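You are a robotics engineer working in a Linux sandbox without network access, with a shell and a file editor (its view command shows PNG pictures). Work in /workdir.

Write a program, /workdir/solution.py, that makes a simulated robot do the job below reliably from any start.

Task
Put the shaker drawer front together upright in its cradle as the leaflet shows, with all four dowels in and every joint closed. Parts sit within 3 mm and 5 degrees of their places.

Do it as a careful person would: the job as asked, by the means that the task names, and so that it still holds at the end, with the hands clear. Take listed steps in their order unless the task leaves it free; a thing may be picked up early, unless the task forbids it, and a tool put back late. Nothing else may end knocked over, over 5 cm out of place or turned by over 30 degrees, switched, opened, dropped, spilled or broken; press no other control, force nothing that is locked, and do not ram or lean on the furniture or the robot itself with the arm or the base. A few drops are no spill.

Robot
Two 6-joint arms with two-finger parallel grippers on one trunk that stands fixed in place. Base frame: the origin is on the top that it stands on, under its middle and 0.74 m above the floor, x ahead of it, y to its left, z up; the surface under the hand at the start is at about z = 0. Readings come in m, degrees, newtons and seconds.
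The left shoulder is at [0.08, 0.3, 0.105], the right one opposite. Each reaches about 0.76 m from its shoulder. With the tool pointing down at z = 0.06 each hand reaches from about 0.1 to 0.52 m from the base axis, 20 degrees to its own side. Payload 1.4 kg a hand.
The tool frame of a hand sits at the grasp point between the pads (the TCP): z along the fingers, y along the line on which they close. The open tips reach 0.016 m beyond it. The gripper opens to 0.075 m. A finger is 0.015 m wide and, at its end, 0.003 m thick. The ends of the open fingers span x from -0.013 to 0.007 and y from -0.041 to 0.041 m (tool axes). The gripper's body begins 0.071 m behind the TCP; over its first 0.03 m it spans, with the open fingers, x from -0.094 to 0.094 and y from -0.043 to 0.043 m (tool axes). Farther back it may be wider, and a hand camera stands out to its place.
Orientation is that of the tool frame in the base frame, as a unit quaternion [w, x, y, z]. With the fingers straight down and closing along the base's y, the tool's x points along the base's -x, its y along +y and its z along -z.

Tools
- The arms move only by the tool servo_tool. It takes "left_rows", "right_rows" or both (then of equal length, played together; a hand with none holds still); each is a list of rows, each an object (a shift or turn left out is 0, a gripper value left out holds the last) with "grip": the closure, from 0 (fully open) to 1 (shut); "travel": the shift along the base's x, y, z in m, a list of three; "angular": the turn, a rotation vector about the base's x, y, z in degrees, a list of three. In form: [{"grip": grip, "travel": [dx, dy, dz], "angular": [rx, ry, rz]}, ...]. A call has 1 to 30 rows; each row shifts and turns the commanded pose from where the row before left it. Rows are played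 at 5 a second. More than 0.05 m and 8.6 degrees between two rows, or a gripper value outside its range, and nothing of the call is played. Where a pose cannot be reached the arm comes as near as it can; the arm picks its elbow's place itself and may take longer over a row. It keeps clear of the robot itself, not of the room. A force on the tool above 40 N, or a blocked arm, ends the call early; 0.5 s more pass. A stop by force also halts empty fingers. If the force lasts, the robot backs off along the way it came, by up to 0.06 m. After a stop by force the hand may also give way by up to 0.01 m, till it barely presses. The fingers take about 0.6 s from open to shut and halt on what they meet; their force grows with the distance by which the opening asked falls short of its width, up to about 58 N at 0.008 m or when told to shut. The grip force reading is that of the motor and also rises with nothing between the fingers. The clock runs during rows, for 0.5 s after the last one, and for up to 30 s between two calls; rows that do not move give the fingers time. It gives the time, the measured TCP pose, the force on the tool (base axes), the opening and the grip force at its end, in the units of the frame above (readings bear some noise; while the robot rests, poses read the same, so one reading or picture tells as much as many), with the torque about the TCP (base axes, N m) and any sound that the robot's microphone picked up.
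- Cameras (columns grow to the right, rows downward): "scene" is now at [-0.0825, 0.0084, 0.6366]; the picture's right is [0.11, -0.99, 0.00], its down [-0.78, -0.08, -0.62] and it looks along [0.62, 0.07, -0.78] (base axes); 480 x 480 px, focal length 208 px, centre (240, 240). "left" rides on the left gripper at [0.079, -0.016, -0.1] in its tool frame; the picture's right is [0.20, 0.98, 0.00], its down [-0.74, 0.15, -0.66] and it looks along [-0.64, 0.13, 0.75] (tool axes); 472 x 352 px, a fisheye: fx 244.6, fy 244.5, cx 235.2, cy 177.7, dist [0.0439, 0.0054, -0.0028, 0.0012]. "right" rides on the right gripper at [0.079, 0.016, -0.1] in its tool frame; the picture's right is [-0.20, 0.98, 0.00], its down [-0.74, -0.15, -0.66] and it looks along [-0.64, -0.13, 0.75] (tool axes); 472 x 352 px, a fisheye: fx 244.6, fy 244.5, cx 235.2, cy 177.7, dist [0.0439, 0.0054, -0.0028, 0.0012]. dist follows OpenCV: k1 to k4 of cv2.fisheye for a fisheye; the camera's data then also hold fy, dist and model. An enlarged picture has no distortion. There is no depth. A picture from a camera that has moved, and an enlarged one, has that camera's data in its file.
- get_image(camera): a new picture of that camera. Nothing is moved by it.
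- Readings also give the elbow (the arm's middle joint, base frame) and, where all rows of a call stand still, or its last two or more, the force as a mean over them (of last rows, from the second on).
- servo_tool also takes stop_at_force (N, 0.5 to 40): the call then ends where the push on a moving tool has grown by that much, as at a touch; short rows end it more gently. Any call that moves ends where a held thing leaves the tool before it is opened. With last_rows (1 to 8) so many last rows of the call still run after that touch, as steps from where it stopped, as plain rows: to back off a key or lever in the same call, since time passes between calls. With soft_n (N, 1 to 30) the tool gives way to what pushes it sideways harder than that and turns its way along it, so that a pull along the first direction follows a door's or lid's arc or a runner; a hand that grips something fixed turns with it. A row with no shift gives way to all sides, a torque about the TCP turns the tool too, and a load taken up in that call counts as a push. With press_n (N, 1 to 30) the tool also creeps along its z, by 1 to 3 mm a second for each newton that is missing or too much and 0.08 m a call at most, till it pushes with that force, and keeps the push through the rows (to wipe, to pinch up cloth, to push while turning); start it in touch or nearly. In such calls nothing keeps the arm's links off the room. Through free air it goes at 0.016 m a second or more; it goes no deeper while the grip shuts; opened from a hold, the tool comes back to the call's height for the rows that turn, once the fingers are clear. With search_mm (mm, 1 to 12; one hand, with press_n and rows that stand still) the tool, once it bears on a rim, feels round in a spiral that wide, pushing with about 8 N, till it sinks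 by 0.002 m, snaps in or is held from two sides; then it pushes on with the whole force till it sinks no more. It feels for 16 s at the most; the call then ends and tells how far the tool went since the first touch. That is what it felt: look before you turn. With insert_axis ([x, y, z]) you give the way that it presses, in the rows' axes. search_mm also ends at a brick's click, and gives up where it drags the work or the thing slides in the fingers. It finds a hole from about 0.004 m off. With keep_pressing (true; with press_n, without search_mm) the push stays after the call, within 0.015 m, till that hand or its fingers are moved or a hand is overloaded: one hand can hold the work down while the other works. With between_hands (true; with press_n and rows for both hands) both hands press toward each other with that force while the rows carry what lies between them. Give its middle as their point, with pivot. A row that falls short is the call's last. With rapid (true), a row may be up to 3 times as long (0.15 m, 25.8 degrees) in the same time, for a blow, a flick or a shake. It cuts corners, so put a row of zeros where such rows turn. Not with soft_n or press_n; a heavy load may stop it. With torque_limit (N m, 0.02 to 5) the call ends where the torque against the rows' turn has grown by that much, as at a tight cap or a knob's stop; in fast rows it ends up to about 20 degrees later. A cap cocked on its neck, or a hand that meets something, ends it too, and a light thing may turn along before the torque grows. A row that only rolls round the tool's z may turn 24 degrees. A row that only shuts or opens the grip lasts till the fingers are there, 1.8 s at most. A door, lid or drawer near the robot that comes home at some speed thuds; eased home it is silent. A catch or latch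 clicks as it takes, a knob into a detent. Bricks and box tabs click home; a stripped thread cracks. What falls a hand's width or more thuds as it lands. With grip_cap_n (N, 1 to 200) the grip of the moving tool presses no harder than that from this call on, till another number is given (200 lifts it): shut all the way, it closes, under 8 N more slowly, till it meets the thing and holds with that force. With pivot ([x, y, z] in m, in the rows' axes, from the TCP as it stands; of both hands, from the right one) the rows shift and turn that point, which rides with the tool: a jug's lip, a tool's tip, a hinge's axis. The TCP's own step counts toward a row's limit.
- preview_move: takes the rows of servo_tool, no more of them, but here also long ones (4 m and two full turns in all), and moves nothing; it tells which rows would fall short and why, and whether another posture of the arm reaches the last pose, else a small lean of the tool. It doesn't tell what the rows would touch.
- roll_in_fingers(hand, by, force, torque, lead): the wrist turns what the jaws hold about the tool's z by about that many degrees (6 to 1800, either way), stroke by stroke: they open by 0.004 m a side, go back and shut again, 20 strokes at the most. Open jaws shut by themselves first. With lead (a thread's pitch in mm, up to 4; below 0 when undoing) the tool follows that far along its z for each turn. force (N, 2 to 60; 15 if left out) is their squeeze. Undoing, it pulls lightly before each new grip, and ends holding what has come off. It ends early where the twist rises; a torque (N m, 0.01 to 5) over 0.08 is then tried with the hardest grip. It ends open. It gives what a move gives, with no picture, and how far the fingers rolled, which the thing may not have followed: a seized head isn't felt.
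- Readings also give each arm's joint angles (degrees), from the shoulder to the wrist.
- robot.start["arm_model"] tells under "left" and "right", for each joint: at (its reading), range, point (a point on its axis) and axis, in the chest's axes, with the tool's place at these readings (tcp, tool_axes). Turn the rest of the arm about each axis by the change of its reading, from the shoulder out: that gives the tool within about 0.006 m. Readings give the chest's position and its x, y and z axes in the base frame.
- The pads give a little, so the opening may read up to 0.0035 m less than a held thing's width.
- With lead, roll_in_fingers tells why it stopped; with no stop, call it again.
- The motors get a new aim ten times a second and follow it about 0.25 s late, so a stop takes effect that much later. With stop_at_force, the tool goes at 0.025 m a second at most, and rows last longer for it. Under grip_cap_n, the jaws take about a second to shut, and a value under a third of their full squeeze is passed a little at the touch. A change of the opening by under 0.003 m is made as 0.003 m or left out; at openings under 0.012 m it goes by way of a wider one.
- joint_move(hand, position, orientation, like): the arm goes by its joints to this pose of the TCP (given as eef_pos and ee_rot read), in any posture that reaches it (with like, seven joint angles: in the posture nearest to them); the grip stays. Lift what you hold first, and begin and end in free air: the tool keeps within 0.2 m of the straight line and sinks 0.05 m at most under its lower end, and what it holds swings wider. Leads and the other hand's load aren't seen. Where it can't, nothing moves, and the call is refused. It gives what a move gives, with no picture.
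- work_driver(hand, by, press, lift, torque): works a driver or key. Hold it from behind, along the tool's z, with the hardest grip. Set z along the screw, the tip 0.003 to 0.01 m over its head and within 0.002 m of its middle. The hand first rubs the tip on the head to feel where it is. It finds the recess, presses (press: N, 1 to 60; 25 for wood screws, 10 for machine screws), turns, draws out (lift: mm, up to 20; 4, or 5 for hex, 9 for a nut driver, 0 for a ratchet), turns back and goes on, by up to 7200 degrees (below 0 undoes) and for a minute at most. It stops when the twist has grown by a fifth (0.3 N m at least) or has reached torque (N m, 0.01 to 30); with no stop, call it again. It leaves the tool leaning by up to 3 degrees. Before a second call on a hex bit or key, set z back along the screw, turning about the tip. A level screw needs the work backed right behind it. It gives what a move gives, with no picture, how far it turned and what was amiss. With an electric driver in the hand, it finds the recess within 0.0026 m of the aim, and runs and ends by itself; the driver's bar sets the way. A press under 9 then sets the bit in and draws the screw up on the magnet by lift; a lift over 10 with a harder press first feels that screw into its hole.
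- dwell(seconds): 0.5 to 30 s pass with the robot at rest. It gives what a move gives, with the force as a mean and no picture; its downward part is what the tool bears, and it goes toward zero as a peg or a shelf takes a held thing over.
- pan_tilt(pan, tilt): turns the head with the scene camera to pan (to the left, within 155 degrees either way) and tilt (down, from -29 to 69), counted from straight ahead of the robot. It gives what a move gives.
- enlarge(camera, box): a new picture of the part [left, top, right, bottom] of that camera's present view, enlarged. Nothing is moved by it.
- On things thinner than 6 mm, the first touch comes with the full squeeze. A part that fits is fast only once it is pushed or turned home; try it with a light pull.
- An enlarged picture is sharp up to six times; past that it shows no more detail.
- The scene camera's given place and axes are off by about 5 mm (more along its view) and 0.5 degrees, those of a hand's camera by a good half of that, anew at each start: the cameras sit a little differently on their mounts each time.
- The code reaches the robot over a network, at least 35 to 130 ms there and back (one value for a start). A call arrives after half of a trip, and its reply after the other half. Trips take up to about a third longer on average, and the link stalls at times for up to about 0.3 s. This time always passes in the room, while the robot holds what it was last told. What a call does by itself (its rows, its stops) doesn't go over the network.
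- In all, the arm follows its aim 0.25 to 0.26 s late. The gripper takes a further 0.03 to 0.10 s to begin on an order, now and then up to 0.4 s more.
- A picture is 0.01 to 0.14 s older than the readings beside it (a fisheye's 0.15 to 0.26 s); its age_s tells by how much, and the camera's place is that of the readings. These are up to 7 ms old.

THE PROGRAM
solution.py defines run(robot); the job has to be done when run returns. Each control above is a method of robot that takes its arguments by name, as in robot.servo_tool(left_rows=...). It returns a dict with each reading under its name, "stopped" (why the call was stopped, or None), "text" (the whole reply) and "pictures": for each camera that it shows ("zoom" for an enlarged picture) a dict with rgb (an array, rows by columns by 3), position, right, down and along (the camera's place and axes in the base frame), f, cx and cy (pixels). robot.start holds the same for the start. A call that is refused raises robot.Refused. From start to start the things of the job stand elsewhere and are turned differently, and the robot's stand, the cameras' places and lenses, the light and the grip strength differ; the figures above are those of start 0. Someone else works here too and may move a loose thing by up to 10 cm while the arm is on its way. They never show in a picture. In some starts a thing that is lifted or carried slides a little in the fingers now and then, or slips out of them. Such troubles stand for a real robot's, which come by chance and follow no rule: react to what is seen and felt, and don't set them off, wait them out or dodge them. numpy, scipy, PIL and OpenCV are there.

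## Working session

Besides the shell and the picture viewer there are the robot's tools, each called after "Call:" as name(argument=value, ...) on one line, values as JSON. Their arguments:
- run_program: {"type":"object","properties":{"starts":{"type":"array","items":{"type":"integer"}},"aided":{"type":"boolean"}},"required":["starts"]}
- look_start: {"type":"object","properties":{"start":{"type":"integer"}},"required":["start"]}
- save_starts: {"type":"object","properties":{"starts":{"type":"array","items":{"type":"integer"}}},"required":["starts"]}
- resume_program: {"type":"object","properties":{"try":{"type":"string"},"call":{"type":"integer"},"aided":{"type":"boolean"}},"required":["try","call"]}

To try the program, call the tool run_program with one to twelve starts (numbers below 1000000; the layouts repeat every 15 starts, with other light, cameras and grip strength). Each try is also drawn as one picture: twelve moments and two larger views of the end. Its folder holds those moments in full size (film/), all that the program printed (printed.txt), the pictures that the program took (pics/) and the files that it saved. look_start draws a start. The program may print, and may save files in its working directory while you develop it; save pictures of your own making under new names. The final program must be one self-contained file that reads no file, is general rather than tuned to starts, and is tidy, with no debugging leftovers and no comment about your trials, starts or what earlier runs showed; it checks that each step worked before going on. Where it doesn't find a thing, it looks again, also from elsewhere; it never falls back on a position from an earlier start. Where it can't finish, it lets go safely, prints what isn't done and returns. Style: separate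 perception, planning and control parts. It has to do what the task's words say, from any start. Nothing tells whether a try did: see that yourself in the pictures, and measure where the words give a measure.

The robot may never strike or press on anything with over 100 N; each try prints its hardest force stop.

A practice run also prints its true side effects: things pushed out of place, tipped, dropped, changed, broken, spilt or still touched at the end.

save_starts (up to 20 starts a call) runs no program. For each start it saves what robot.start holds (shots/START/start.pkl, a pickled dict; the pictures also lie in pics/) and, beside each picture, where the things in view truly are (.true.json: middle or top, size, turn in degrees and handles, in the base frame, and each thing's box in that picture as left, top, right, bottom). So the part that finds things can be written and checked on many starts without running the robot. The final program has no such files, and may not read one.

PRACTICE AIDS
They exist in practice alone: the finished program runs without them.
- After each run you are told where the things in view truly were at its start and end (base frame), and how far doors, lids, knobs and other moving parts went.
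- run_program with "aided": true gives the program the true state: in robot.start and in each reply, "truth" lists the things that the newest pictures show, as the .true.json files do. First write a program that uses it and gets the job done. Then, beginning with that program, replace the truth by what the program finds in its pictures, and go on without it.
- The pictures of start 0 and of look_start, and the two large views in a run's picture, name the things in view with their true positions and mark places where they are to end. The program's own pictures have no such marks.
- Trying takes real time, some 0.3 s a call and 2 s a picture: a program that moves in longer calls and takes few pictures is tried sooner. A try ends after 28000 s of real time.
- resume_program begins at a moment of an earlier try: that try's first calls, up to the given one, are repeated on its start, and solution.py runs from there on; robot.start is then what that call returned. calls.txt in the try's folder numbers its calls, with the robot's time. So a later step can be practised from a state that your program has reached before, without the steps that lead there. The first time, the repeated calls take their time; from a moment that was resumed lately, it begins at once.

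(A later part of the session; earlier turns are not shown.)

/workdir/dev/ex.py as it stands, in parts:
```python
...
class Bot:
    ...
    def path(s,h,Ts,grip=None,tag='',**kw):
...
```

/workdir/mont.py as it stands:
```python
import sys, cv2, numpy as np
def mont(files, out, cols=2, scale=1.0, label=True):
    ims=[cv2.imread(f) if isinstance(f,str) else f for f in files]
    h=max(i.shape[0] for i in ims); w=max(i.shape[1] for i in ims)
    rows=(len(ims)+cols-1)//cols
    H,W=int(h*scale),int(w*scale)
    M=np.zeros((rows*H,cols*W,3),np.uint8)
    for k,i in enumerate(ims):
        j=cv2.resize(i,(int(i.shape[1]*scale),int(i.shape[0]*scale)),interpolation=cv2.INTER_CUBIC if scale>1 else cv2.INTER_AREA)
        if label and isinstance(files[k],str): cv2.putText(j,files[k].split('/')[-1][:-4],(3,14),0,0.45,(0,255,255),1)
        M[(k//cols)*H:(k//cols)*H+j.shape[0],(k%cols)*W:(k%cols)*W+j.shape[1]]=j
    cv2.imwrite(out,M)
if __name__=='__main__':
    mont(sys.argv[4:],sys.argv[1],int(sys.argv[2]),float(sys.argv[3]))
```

Call:
run_program(starts=[1])

```text
start 1: the program ran to its end; ended at 41 s after 42 calls; force stops 0; side effects: none; picture: runs/007_start1/film.png
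truly, at the start (base frame, m): grooved rail middle [0.291, 0.389, 0.025], turned -89.0 degrees; grooved rail middle [0.168, -0.18, 0.025], turned -90.0 degrees; middle muntin middle [0.531, 0.448, 0.064], turned -61.0 degrees; end stile middle [0.489, 0.522, 0.064], turned -61.0 degrees; inset panel middle [0.472, -0.277, 0.06], turned -92.0 degrees; wooden dowel middle [0.303, -0.253, 0.025], turned 0.0 degrees; wooden dowel middle [0.303, -0.333, 0.025], turned 0.0 degrees; end stile middle [0.572, 0.374, 0.064], turned 119.0 degrees; inset panel middle [0.556, -0.28, 0.06], turned -92.0 degrees; wooden dowel middle [0.303, -0.293, 0.025], turned 0.0 degrees; wooden dowel middle [0.303, -0.373, 0.025], turned 0.0 degrees; dowel holder middle [0.303, -0.313, 0.01], turned -90.0 degrees; panel holder middle [0.514, -0.278, 0.013], turned -92.0 degrees; stile holder middle [0.531, 0.448, 0.01], turned -61.0 degrees; leaflet middle [0.562, 0.047, 0.133], turned -94.0 degrees
truly, at the end (base frame, m): grooved rail middle [0.291, 0.389, 0.025], turned -89.0 degrees; grooved rail middle [0.168, -0.18, 0.025], turned -90.0 degrees; middle muntin middle [0.531, 0.448, 0.064], turned -61.0 degrees; end stile middle [0.489, 0.522, 0.064], turned -61.0 degrees; inset panel middle [0.472, -0.277, 0.06], turned -92.0 degrees; wooden dowel middle [0.303, -0.253, 0.025], turned 0.0 degrees; wooden dowel middle [0.303, -0.333, 0.025], turned 0.0 degrees; end stile middle [0.572, 0.374, 0.064], turned 119.0 degrees; inset panel middle [0.556, -0.28, 0.06], turned -92.0 degrees; wooden dowel middle [0.303, -0.293, 0.025], turned 0.0 degrees; wooden dowel middle [0.303, -0.373, 0.025], turned 0.0 degrees; leaflet middle [0.562, 0.047, 0.133], turned -94.0 degrees; dowel holder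 middle [0.303, -0.313, 0.01], turned -90.0 degrees; panel holder middle [0.514, -0.278, 0.013], turned -92.0 degrees
truly, parts that move: dining light switch turns from -25 (shut) to 25 (open) degrees: 25 at the start, 25 to 25 on the way, 25 at the end; kitchen light switch turns from -25 (shut) to 25 (open) degrees: 25 at the start, 25 to 25 on the way, 25 at the end
0 0.075 0.2
0.5 0.038 0.0
0.75 0.019 0.0
0.87 0.01 0.1
1 0.0 41.7
40.62937925954488
-2.504906067385299
32.032585590392166
54.36050831723349
46.726954746119056
[0.16648843 0.03776888 0.33341013] -7.516286837254634
[0.2134901  0.08658908 0.32219143] 6.1600450371224404
[0.28244895 0.09480619 0.32219143] -20.698928529021515
```

```bash
cd /workdir && cat > dev/lg.py <<'EOF'
import sys,glob,pickle,cv2; sys.path[:0]=['/workdir','/workdir/dev']
from mont import mont
def load(run=None):
    d=sorted(glob.glob('/workdir/runs/*'))[-1] if run is None else glob.glob(f'/workdir/runs/{run:03d}*')[0]
    return pickle.load(open(d+'/log.pkl','rb'))
def ims(L,f): 
    o=[]
    for i,l in enumerate(L):
        if f(l):
            for c,p in l[3]['pictures'].items():
                im=p['rgb'][:,:,::-1].copy(); cv2.putText(im,f'{i} {l[1]}',(3,14),0,0.5,(0,255,255),1); o.append(im)
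    return o
EOF
python3 - <<'EOF'
import sys; sys.path.insert(0,'/workdir/dev')
from lg import *
import numpy as np
L=load()
g=lambda I:[(255*(i/255.)**0.6).astype(np.uint8) for i in I]
mont(g(ims(L,lambda l:l[1][:3]=='own')),'/workdir/view/a.png',4,1)
mont(g(ims(L,lambda l:l[1][:3]=='ext')),'/workdir/view/b.png',4,1)
EOF
```

```text
(no output)
```

View /workdir/view/a.png

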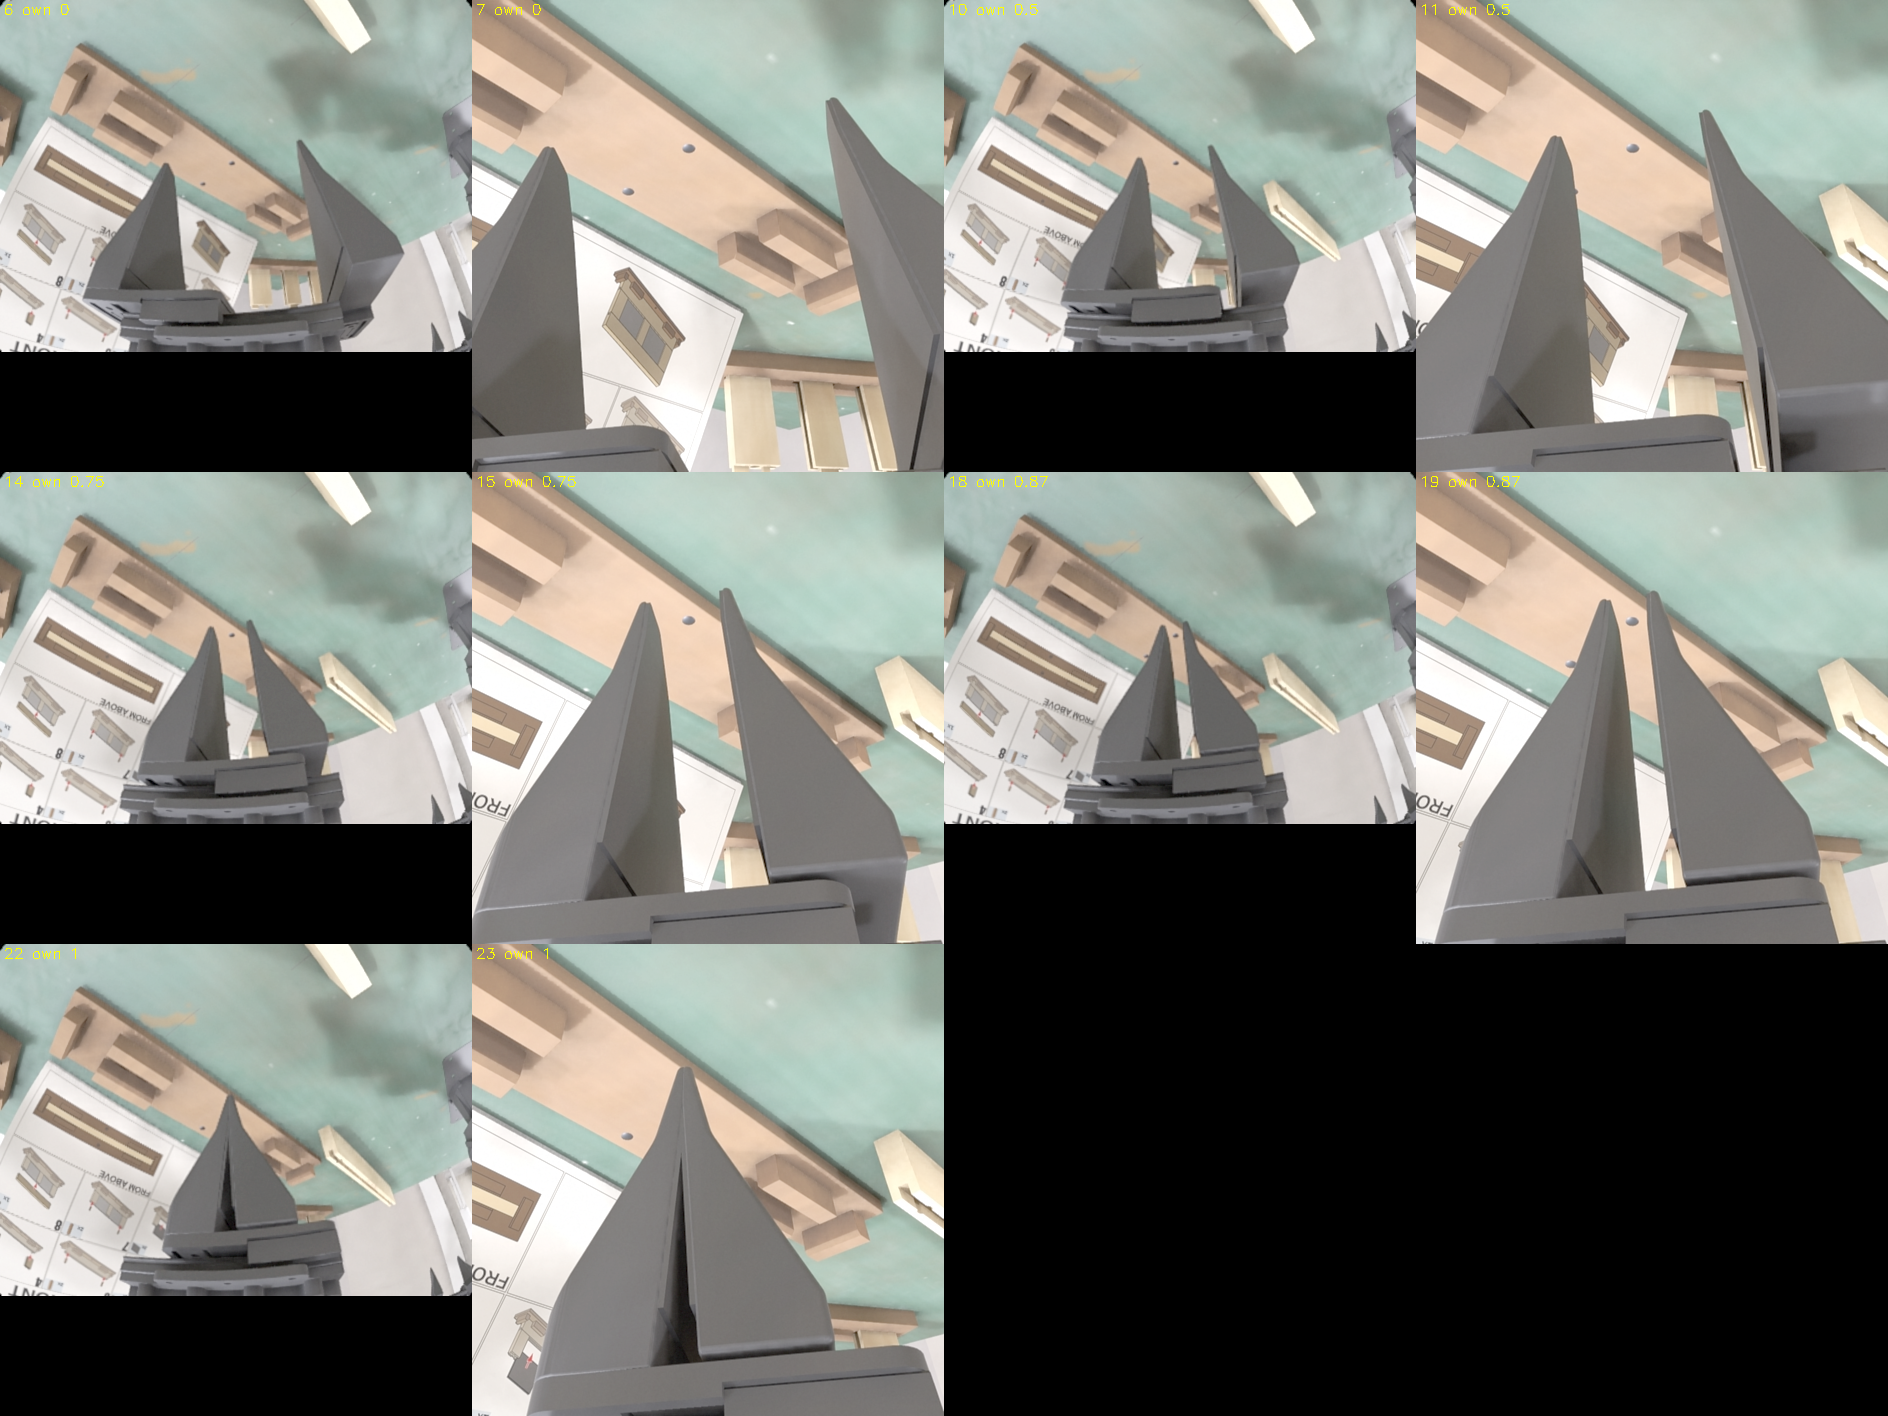

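View /workdir/view/b.png

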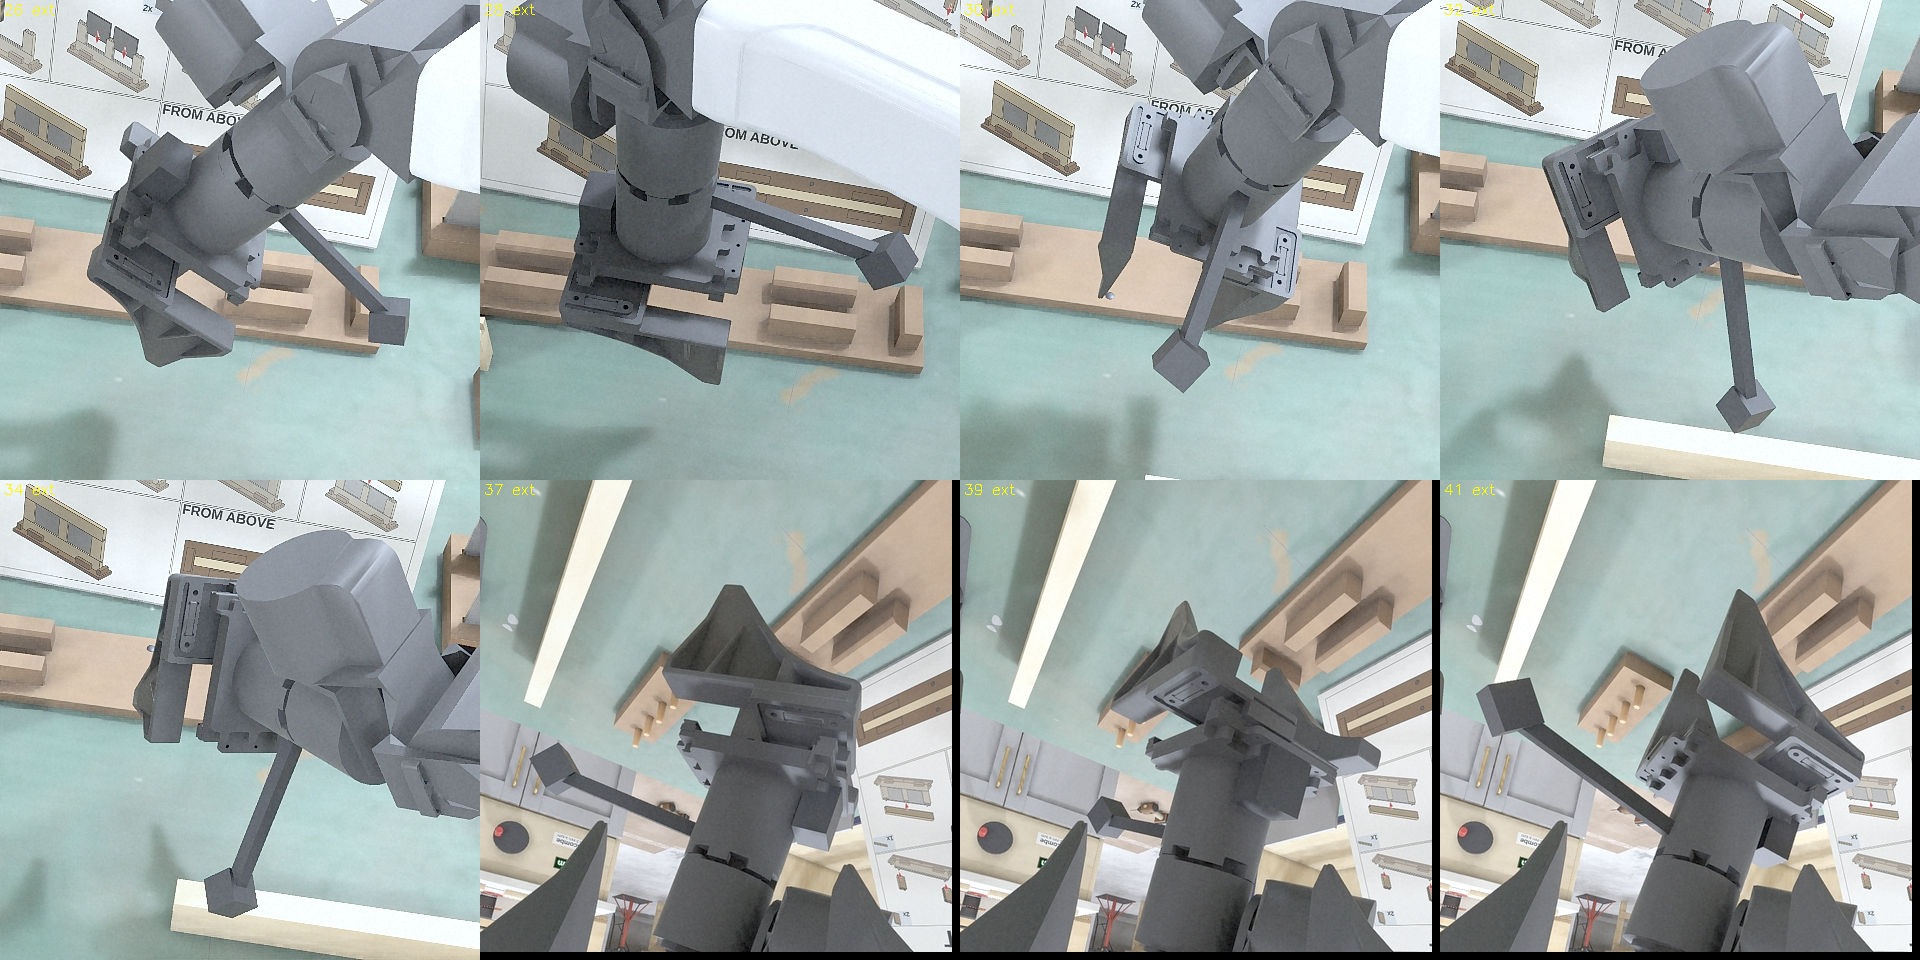

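```bash
cd /workdir; ls -la . dev src runs view | head -120; cat src/a_geometry.py
```

```text
.:
total 44
drwxr-xr-x  9 agent agent 4096 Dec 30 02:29 .
drwxr-xr-x 22 root  root  4096 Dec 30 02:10 ..
drwxr-xr-x  3 agent agent 4096 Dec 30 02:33 dev
-rw-r--r--  1 agent agent  807 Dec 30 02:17 mont.py
drwxr-xr-x  2 agent agent 4096 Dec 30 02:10 pics
drwxr-xr-x  7 agent agent 4096 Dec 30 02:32 runs
drwxr-xr-x 37 agent agent 4096 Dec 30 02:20 shots
-rw-r--r--  1 agent agent 1372 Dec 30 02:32 solution.py
drwxr-xr-x  2 agent agent 4096 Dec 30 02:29 src
drwxr-xr-x  3 agent agent 4096 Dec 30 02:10 start0
drwxr-xr-x  2 agent agent 4096 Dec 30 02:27 view

dev:
total 76
drwxr-xr-x 3 agent agent 4096 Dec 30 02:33 .
drwxr-xr-x 9 agent agent 4096 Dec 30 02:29 ..
drwxr-xr-x 2 agent agent 4096 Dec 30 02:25 __pycache__
-rw-r--r-- 1 agent agent 2765 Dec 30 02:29 cal1.pkl
-rw-r--r-- 1 agent agent 3517 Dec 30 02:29 cal1.py
-rw-r--r-- 1 agent agent 5306 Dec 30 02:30 cal2.pkl
-rw-r--r-- 1 agent agent 1353 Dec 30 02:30 cal2.py
-rw-r--r-- 1 agent agent 7987 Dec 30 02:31 cal3.pkl
-rw-r--r-- 1 agent agent 4412 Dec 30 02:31 cal3.py
-rw-r--r-- 1 agent agent 1923 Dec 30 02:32 cal4.py
-rw-r--r-- 1 agent agent 6202 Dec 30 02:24 ex.py
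-rw-r--r-- 1 agent agent  517 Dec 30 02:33 lg.py
-rw-r--r-- 1 agent agent 2087 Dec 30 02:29 shapes0.py
-rw-r--r-- 1 agent agent  399 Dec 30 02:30 t.py
-rw-r--r-- 1 agent agent  625 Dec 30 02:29 viz.py

runs:
total 28
drwxr-xr-x 7 agent agent 4096 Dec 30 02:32 .
drwxr-xr-x 9 agent agent 4096 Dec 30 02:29 ..
drwxr-xr-x 3 agent agent 4096 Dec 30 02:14 002_start1
drwxr-xr-x 4 agent agent 4096 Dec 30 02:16 003_start1
drwxr-xr-x 4 agent agent 4096 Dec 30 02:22 005_start1
drwxr-xr-x 4 agent agent 4096 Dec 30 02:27 006_start1
drwxr-xr-x 4 agent agent 4096 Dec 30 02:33 007_start1

src:
total 28
drwxr-xr-x 2 agent agent  4096 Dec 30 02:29 .
drwxr-xr-x 9 agent agent  4096 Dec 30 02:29 ..
-rw-r--r-- 1 agent agent  4488 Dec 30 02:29 a_geometry.py
-rw-r--r-- 1 agent agent 11665 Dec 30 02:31 c_edges.py

view:
total 7776
drwxr-xr-x 2 agent agent    4096 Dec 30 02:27 .
drwxr-xr-x 9 agent agent    4096 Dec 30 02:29 ..
-rw-r--r-- 1 agent agent 2405568 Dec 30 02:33 a.png
-rw-r--r-- 1 agent agent 2887082 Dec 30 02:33 b.png
-rw-r--r-- 1 agent agent 2657057 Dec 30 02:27 c.png
"""Assembles a shaker drawer front upright in its cradle.

The file has four parts: geometry (poses, part drawings, arm kinematics), perception (finding and
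measuring parts in pictures), planning (grasps and free paths) and control (moves and job steps).
"""
import itertools
import math

import cv2
import numpy as np
from scipy import ndimage
from scipy.spatial import ConvexHull
from scipy.spatial.transform import Rotation

MM = 0.001
DEG = math.pi / 180
HANDS = ("left", "right")
UP = np.array([0.0, 0.0, 1.0])


# ======================================================================================
# Geometry: poses
# ======================================================================================

def unit(v):
    return v / np.linalg.norm(v, axis=-1, keepdims=True)


def rotation(vector):
    x, y, z = vector
    angle = math.sqrt(x * x + y * y + z * z)
    if angle < 1e-12:
        return np.eye(3)
    k = np.array([[0, -z, y], [z, 0, -x], [-y, x, 0]]) / angle
    return np.eye(3) + math.sin(angle) * k + (1 - math.cos(angle)) * (k @ k)


def rotation_vector(R):
    return Rotation.from_matrix(R).as_rotvec()


def pose(R=None, p=None):
    T = np.eye(4)
    if R is not None:
        T[:3, :3] = R
    if p is not None:
        T[:3, 3] = p
    return T


def shift(x=0.0, y=0.0, z=0.0):
    return pose(None, (x, y, z))


def turn(x=0.0, y=0.0, z=0.0):
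    return pose(rotation((x, y, z)))


def inverse(T):
    return pose(T[:3, :3].T, -T[:3, :3].T @ T[:3, 3])


def transform(T, points):
    return np.asarray(points) @ T[:3, :3].T + T[:3, 3]


def nudged(T, step):
    """T moved by a (shift, rotation vector) step that is given in its own axes."""
    return T @ pose(rotation(step[3:]), step[:3])


def step_between(A, B):
    """The step for which nudged(A, step) is B."""
    D = inverse(A) @ B
    return np.r_[D[:3, 3], rotation_vector(D[:3, :3])]


def blend(A, B, share):
    return nudged(A, step_between(A, B) * share)


def heading(T):
    return math.atan2(T[1, 0], T[0, 0])


def lean(T):
    """Angle between the z axis of T and the vertical."""
    return math.acos(min(1.0, max(-1.0, T[2, 2])))


def flat_pose(x, y, yaw, z=0.0):
    return shift(x, y, z) @ turn(z=yaw)


# ======================================================================================
# Geometry: solids and the drawings of the parts
# ======================================================================================

class Solid:
    """A convex piece of one material: its corners, face planes and edges."""

    def __init__(self, corners, material):
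        corners = np.asarray(corners, float)
        hull = ConvexHull(corners)
        _, first, face_of = np.unique(np.round(hull.equations * [1, 1, 1, 100], 4) + 0.0, axis=0,
                                      return_index=True, return_inverse=True)
        self.material = material
        self.corners = corners[hull.vertices]
        self.planes = hull.equations[first]
        ends, normals = [], []
        for i, (triangle, neighbours) in enumerate(zip(hull.simplices, hull.neighbors)):
            for k, j in enumerate(neighbours):
                if j > i and face_of[i] != face_of[j]:
                    ends.append(corners[np.delete(triangle, k)])
                    normals.append([hull.equations[i, :3], hull.equations[j, :3]])
        self.edges = np.array(ends)
        self.edge_normals = np.array(normals)
        self.centre = (self.corners.min(0) + self.corners.max(0)) / 2
        self.radius = np.linalg.norm(self.corners - self.centre, axis=1).max()


def box_corners(xs, ys, zs):
    return np.array(list(itertools.product(xs, ys, zs)), float) * MM


def box(xs, ys, zs, material):
    return Solid(box_corners(xs, ys, zs), material)


def ring(x, y, z, radius, count=20):
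    a = np.arange(count) * 2 * math.pi / count
    return np.c_[x + radius * np.cos(a), y + radius * np.sin(a), np.full(count, z)] * MM


class Shape:
    """Convex solids, and the rims of the holes that are bored in them."""

    def __init__(self, solids, rims=()):
        self.solids = solids
        self.corners = np.vstack([s.corners for s in solids])
        self.low, self.high = self.corners.min(0), self.corners.max(0)
        self.edges = np.concatenate([s.edges for s in solids] + [r[0] for r in rims])
        self.edge_normals = np.concatenate([s.edge_normals for s in solids] + [r[1] for r in rims])
        self.is_rim = np.arange(len(self.edges)) >= sum(len(s.edges) for s in solids)
```

```bash
cd /workdir; cat src/c_edges.py; cat dev/shapes0.py
```

```text
from a_geometry import *
# ======================================================================================
# Perception: pictures, and fitting the drawings to the edges in them
# ======================================================================================

# Tint of each material as (log red/green, log blue/green); shadows hardly change it.
TINTS = {"table": (-0.33, -0.07), "wood": (0.10, -0.30), "brown": (0.32, -0.24),
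         "dowel": (0.33, -0.52), "panel": (0.0, 0.03), "paper": (0.0, 0.0), "robot": (0.0, 0.0)}
MATERIALS = list(TINTS)
TINT_TABLE = np.array(list(TINTS.values()))
TABLE, ROBOT = MATERIALS.index("table"), MATERIALS.index("robot")


class Frame:
    """A pose that a fit may change."""

    def __init__(self, T):
        self.T = np.array(T)


class Body:
    """A shape that rides on a frame."""

    def __init__(self, name, shape, frame, offset=None):
        self.name, self.shape, self.frame = name, shape, frame
        self.offset = np.eye(4) if offset is None else offset

    @property
    def T(self):
        return self.frame.T @ self.offset


class Picture:
    """An image with its lens model; `frame` is the pose of the camera that took it."""

    def __init__(self, data, frame=None):
        self.rgb = np.asarray(data["rgb"])
        self.height, self.width = self.rgb.shape[:2]
        self.focal = np.array([data["f"], data.get("fy", data["f"])], float)
        self.fisheye = np.array(data["dist"], float) if data.get("model") == "fisheye" else None
        self.centre = np.array([data["cx"], data["cy"]], float)
        axes = np.array([data["right"], data["down"], data["along"]], float).T
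        self.given = pose(Rotation.from_matrix(axes).as_matrix(), data["position"])
        self.frame = frame or Frame(self.given)
        self._smoothed = {}

    def _bend(self, angle):
        return angle * np.polyval(np.r_[self.fisheye[::-1], 1.0], angle ** 2)

    def pixels(self, local):
        """Pixel coordinates of points in the camera's own axes."""
        if self.fisheye is None:
            return self.centre + self.focal * local[..., :2] / np.maximum(local[..., 2:], 1e-4)
        across = np.maximum(np.linalg.norm(local[..., :2], axis=-1, keepdims=True), 1e-9)
        return self.centre + self.focal * local[..., :2] / across * self._bend(np.arctan2(across, local[..., 2:]))

    def project(self, points):
        return self.pixels(transform(inverse(self.frame.T), points))

    def rays(self, pixels):
        """Unit directions, in the world's axes, that the pixels look along."""
        xy = (pixels - self.centre) / self.focal
        if self.fisheye is None:
            local = unit(np.c_[xy, np.ones(len(xy))])
        else:
            bent = np.maximum(np.linalg.norm(xy, axis=1, keepdims=True), 1e-9)
            angle = bent.copy()
            for _ in range(6):
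                angle *= bent / self._bend(angle)
            local = np.c_[xy / bent * np.sin(angle), np.cos(angle)]
        return local @ self.frame.T[:3, :3].T

    def contains(self, pixels, border=0.0):
        return np.all((pixels > border) & (pixels < np.array([self.width, self.height]) - border), axis=-1)

    def colours(self, pixels, blur=0.7):
        """Smoothed colour at the pixels (any leading shape)."""
        if blur not in self._smoothed:
            self._smoothed[blur] = cv2.GaussianBlur(self.rgb.astype(np.float32), (0, 0), blur)
        at = (pixels - 0.5).astype(np.float32)
        at = at.reshape(len(at), -1, 2)
        found = cv2.remap(self._smoothed[blur], at[..., 0], at[..., 1], cv2.INTER_CUBIC,
                          borderMode=cv2.BORDER_REPLICATE)
        return np.maximum(found, 0).reshape(pixels.shape[:-1] + (3,))


def tint_of(colours):
    logs = np.log(colours + 6.0)
    return np.stack([logs[..., 0] - logs[..., 1], logs[..., 2] - logs[..., 1]], -1)


def cast(origin, directions, bodies):
    """What each ray meets first: distance, material, surface normal and index of the body."""
    count = len(directions)
    distance = np.where(directions[:, 2] < -1e-3, -origin[2] / np.minimum(directions[:, 2], -1e-3), 9.0)
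    material, owner = np.full(count, TABLE), np.full(count, -1)
    normal = np.tile(UP, (count, 1))
    for index, body in enumerate(bodies):
        T = body.T
        start, along = transform(inverse(T), origin), directions @ T[:3, :3]
        for solid in body.shape.solids:
            to_centre = solid.centre - start
            near = np.flatnonzero(to_centre @ to_centre - (along @ to_centre) ** 2 < solid.radius ** 2)
            if not len(near):
                continue
            slope = along[near] @ solid.planes[:, :3].T
            slope[np.abs(slope) < 1e-12] = 1e-12
            reach = -(solid.planes[:, :3] @ start + solid.planes[:, 3]) / slope
            entering = np.where(slope < 0, reach, -np.inf)
            face, enter = entering.argmax(1), entering.max(1)
            hit = (enter < np.where(slope > 0, reach, np.inf).min(1)) & (enter > 0) & (enter < distance[near])
            rays = near[hit]
            distance[rays], material[rays], owner[rays] = enter[hit], MATERIALS.index(solid.material), index
            normal[rays] = solid.planes[face[hit], :3] @ T[:3, :3].T
    return distance, material, normal, owner


class Outline:
    """Points on those edges of a body that a picture should show, and the change of tint across each."""

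    def __init__(self, picture, body, scene, spacing=7.0, gap=2.5):
        self.picture, self.body = picture, body
        eye = picture.frame.T[:3, 3]
        points, tangents, edge, share = self._spread(body.shape, transform(inverse(body.T), eye), spacing)
        self.points, self.tangents, self.edge, self.share = points, tangents, edge, share
        self.contrast, self.trust = np.zeros((len(points), 2)), np.ones(len(points))
        pixels, normals = self.in_picture()
        inside = picture.contains(pixels, 4.0) & (self.local()[:, 2] > 0.02)
        self._keep(inside)
        pixels, normals = pixels[inside], normals[inside]
        if not len(pixels):
            return
        offsets = np.array([-gap, -0.3, 0.0, 0.3, gap])
        probes = pixels[:, None] + offsets[:, None] * normals[:, None]
        rays = picture.rays(probes.reshape(-1, 2))
        distance, material, surface, _ = (a.reshape((len(pixels), 5) + a.shape[1:]) for a in cast(eye, rays, scene))
        hits = rays.reshape(-1, 5, 3) * distance[..., None]

        def same_face(i, j):
            return ((material[:, i] == material[:, j]) & ((surface[:, i] * surface[:, j]).sum(1) > 0.9)
                    & (np.abs(((hits[:, i] - hits[:, j]) * surface[:, i]).sum(1)) < 0.5 * MM))

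        seen = distance[:, 2] > np.linalg.norm(self.local(), axis=1) - 0.3 * MM
        distinct = ~same_face(1, 3) | body.shape.is_rim[self.edge]
        is_round = material == MATERIALS.index("dowel")
        alone = ((same_face(0, 1) | is_round[:, :2].all(1)) & (same_face(3, 4) | is_round[:, 3:].all(1)))
        boundary = (material[:, 1] != material[:, 3]) & (material[:, 0] == material[:, 1]) & (material[:, 3] == material[:, 4])
        self.contrast = TINT_TABLE[material[:, 3]] - TINT_TABLE[material[:, 1]]
        self.trust = np.where(alone, 1.0, 0.15)
        self._keep(seen & distinct & (alone | boundary) & (material != ROBOT).all(1))

    def _spread(self, shape, eye, spacing):
        ends, normals = shape.edges, shape.edge_normals
        facing = np.einsum("ekj,ej->ek", normals, eye - ends.mean(1)) > 0
        sharp = (normals[:, 0] * normals[:, 1]).sum(1) < 0.82
        wanted = np.where(shape.is_rim, facing[:, 0], (facing[:, 0] != facing[:, 1]) | (facing.all(1) & sharp))
        edge = np.flatnonzero(wanted)
        a, b = ends[edge, 0], ends[edge, 1]
        span = np.arccos(np.clip((unit(a - eye) * unit(b - eye)).sum(1), -1, 1)) * self.picture.focal[0]
        counts = np.where(span > 1.0, np.clip(np.maximum(span / spacing, np.minimum(span / 3, 4)), 1, 300), 0).astype(int)
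        share = np.concatenate([(np.arange(n) + 0.5) / n for n in counts] + [[]])
        edge = np.repeat(edge, counts)
        a, b = ends[edge, 0], ends[edge, 1]
        return a + share[:, None] * (b - a), unit(b - a), edge, share

    def _keep(self, mask):
        for name in ("points", "tangents", "edge", "share", "contrast", "trust"):
            setattr(self, name, getattr(self, name)[mask])

    def local(self):
        return transform(inverse(self.picture.frame.T) @ self.body.T, self.points)

    def in_picture(self):
        """Where the points fall in the picture, and the edge normals there."""
        relative = inverse(self.picture.frame.T) @ self.body.T
        local = transform(relative, self.points)
        pixels = self.picture.pixels(local)
        along = self.picture.pixels(local + 1e-4 * self.tangents @ relative[:3, :3].T) - pixels
        return pixels, unit(np.c_[-along[:, 1], along[:, 0]] + 1e-12)

    def match(self, reach):
        """Looks across each point, up to `reach` pixels away, for the edge that it stands for."""
        pixels, normals = self.in_picture()
        self.normals, self.found, self.weight = normals, pixels, np.zeros(len(pixels))
        if not len(pixels):
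            return
        stride, blur = (0.5, 0.6) if reach < 7 else (1.0, 1.2)
        offsets = np.arange(-math.ceil(reach / stride) - 3, math.ceil(reach / stride) + 4) * stride
        sideways = np.c_[normals[:, 1], -normals[:, 0]][:, None] * 1.5
        line = pixels[:, None] + offsets[:, None] * normals[:, None]
        profile = sum(self.picture.colours(line + k * sideways, blur) for k in (-1, 0, 1)) / 3
        before, after = profile[:, :-4], profile[:, 4:]
        offsets = offsets[2:-2]
        strength = np.linalg.norm(after - before, axis=2)
        size = np.linalg.norm(self.contrast, axis=1, keepdims=True)
        agreement = ((tint_of(after) - tint_of(before)) * self.contrast[:, None]).sum(2) / np.maximum(size, 0.1) ** 2
        relative = strength / (np.linalg.norm(after + before, axis=2) / 2 + 40)
        merit = np.where(size > 0.1, np.clip(agreement / 0.35, 0, 1), 0.6 * np.clip(relative / 0.09, 0, 1) * (reach < 7))
        peak = np.zeros_like(strength, bool)
        peak[:, 1:-1] = (strength[:, 1:-1] >= strength[:, :-2]) & (strength[:, 1:-1] > strength[:, 2:])
        merit = merit * peak * (relative > 0.025) * self.picture.contains(line[:, 2:-2], 1.5)
        best = (merit * np.sqrt(relative) * np.exp(-0.5 * (offsets / (0.7 * reach)) ** 2))[:, 1:-1].argmax(1) + 1
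        rows = np.arange(len(pixels))
        left, middle, right = (strength[rows, best + k] for k in (-1, 0, 1))
        vertex = np.clip(0.5 * (left - right) / np.minimum(left - 2 * middle + right, -1e-6), -0.5, 0.5)
        self.found = pixels + (offsets[best] + vertex * stride)[:, None] * normals
        self.weight = np.where(merit[rows, best] > 0.25, merit[rows, best], 0.0) * (self.trust if reach < 7 else 1.0)

    def misses(self):
        return ((self.picture.pixels(self.local()) - self.found) * self.normals).sum(1)

    def slopes(self):
        """How the misses change with a step of the camera's frame and of the body's frame."""
        local = self.local()
        base = self.picture.pixels(local)
        gradient = np.stack([((self.picture.pixels(local + 1e-6 * axis) - base) * self.normals).sum(1) / 1e-6
                             for axis in np.eye(3)], 1)
        in_frame = gradient @ (inverse(self.picture.frame.T) @ self.body.frame.T)[:3, :3]
        on_frame = transform(self.body.offset, self.points)
        return -np.c_[gradient, np.cross(local, gradient)], np.c_[in_frame, np.cross(on_frame, in_frame)]
import sys; sys.path.insert(0,'/workdir/src')
from a_geometry import *
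def rim(x,z,r,up,clear=0.0):
    p=ring(x,0,z,r*1.006,24); e=np.stack([p,np.roll(p,-1,0)],1)
    e=e[np.abs(e.mean(1)[:,1])>clear*MM]
    inward=unit(np.array([x,0,z])*MM-e.mean(1))
    return e,np.stack([np.tile([0,0,up],(len(e),1)),inward],1)
def cradle(L=214,W=40,h=11.5,H=32.5,a=85,b=155,gi=9.9,go=27.8,ch=3,ei=190.4,eo=208.2,ew=25,ch2=3):
    s=[box((-L,L),(-W,W),(0,h),'brown')]
    for e in(-1,1):
        for f in(-1,1):
            s.append(Solid(np.vstack([box_corners((e*a,e*b),(f*gi,f*go),(h,H-ch2)),box_corners((e*a,e*b),(f*(gi+ch),f*go),(H,))]),'brown'))
        s.append(Solid(np.vstack([box_corners((e*ei,e*eo),(-ew,ew),(h,H-ch2)),box_corners((e*(ei+ch),e*eo),(-ew,ew),(H,))]),'brown'))
    return Shape(s)
def rail(L=190,t=9.5,h=25,g=3.3,d=10,hx=165,r=5.2):
    s=[box((-L,L),(-t,t),(-h,h-d),'wood')]+[box((-L,L),(f*g,f*t),(h-d,h),'wood') for f in(-1,1)]
    return Shape(s,[rim(e*hx,h,r,1,3.6) for e in(-1,1)])
def tenon(x0,x1,t,h,H,c,e):
    return Solid(np.vstack([box_corners((x0,x1),(-t,t),(e*h,e*(H-c))),box_corners((x0+c,x1-c),(-t+c,t-c),(e*H,))]),'wood')
def stile(w=25,t=9.5,h=45,H=53,g=3.3,d=10,tt=3,c=1,r=5.2,t0=-25,t1=-7,t2=7,t3=15,hx=0):
    s=[box((-w,w-d),(-t,t),(-h,h),'wood')]+[box((w-d,w),(f*g,f*t),(-h,h),'wood') for f in(-1,1)]
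    s+=[tenon(a,b,tt,h,H,c,e) for e in(-1,1) for a,b in((t0,t1),(t2,t3))]
    return Shape(s,[rim(hx,e*h,r,e) for e in(-1,1)])
def muntin(w=20,t=9.5,h=45,H=53,g=3.3,d=10,tt=3,c=1,t3=10):
    s=[box((d-w,w-d),(-t,t),(-h,h),'wood')]+[box((e*(w-d),e*w),(f*g,f*t),(-h,h),'wood') for f in(-1,1) for e in(-1,1)]
    s+=[tenon(-t3,t3,tt,h,H,c,e) for e in(-1,1)]
    return Shape(s)
def panel(w=68.5,t=3,h=53,c=0.8):
    return Shape([Solid(np.vstack([box_corners((-w,w),(-t,t),(c-h,h-c)),box_corners((c-w,w-c),(c-t,t-c),(-h,h))]),'panel')])
def dowel(r=5,h=19,r2=3.5,c=2.5):
    return Shape([Solid(np.vstack([ring(0,0,e*z,q) for e in(-1,1) for z,q in((h-c,r),(h,r2))]),'dowel')])
def holder(L=80,W=30,h=19): return Shape([box((-L,L),(-W,W),(0,h),'brown')])
```

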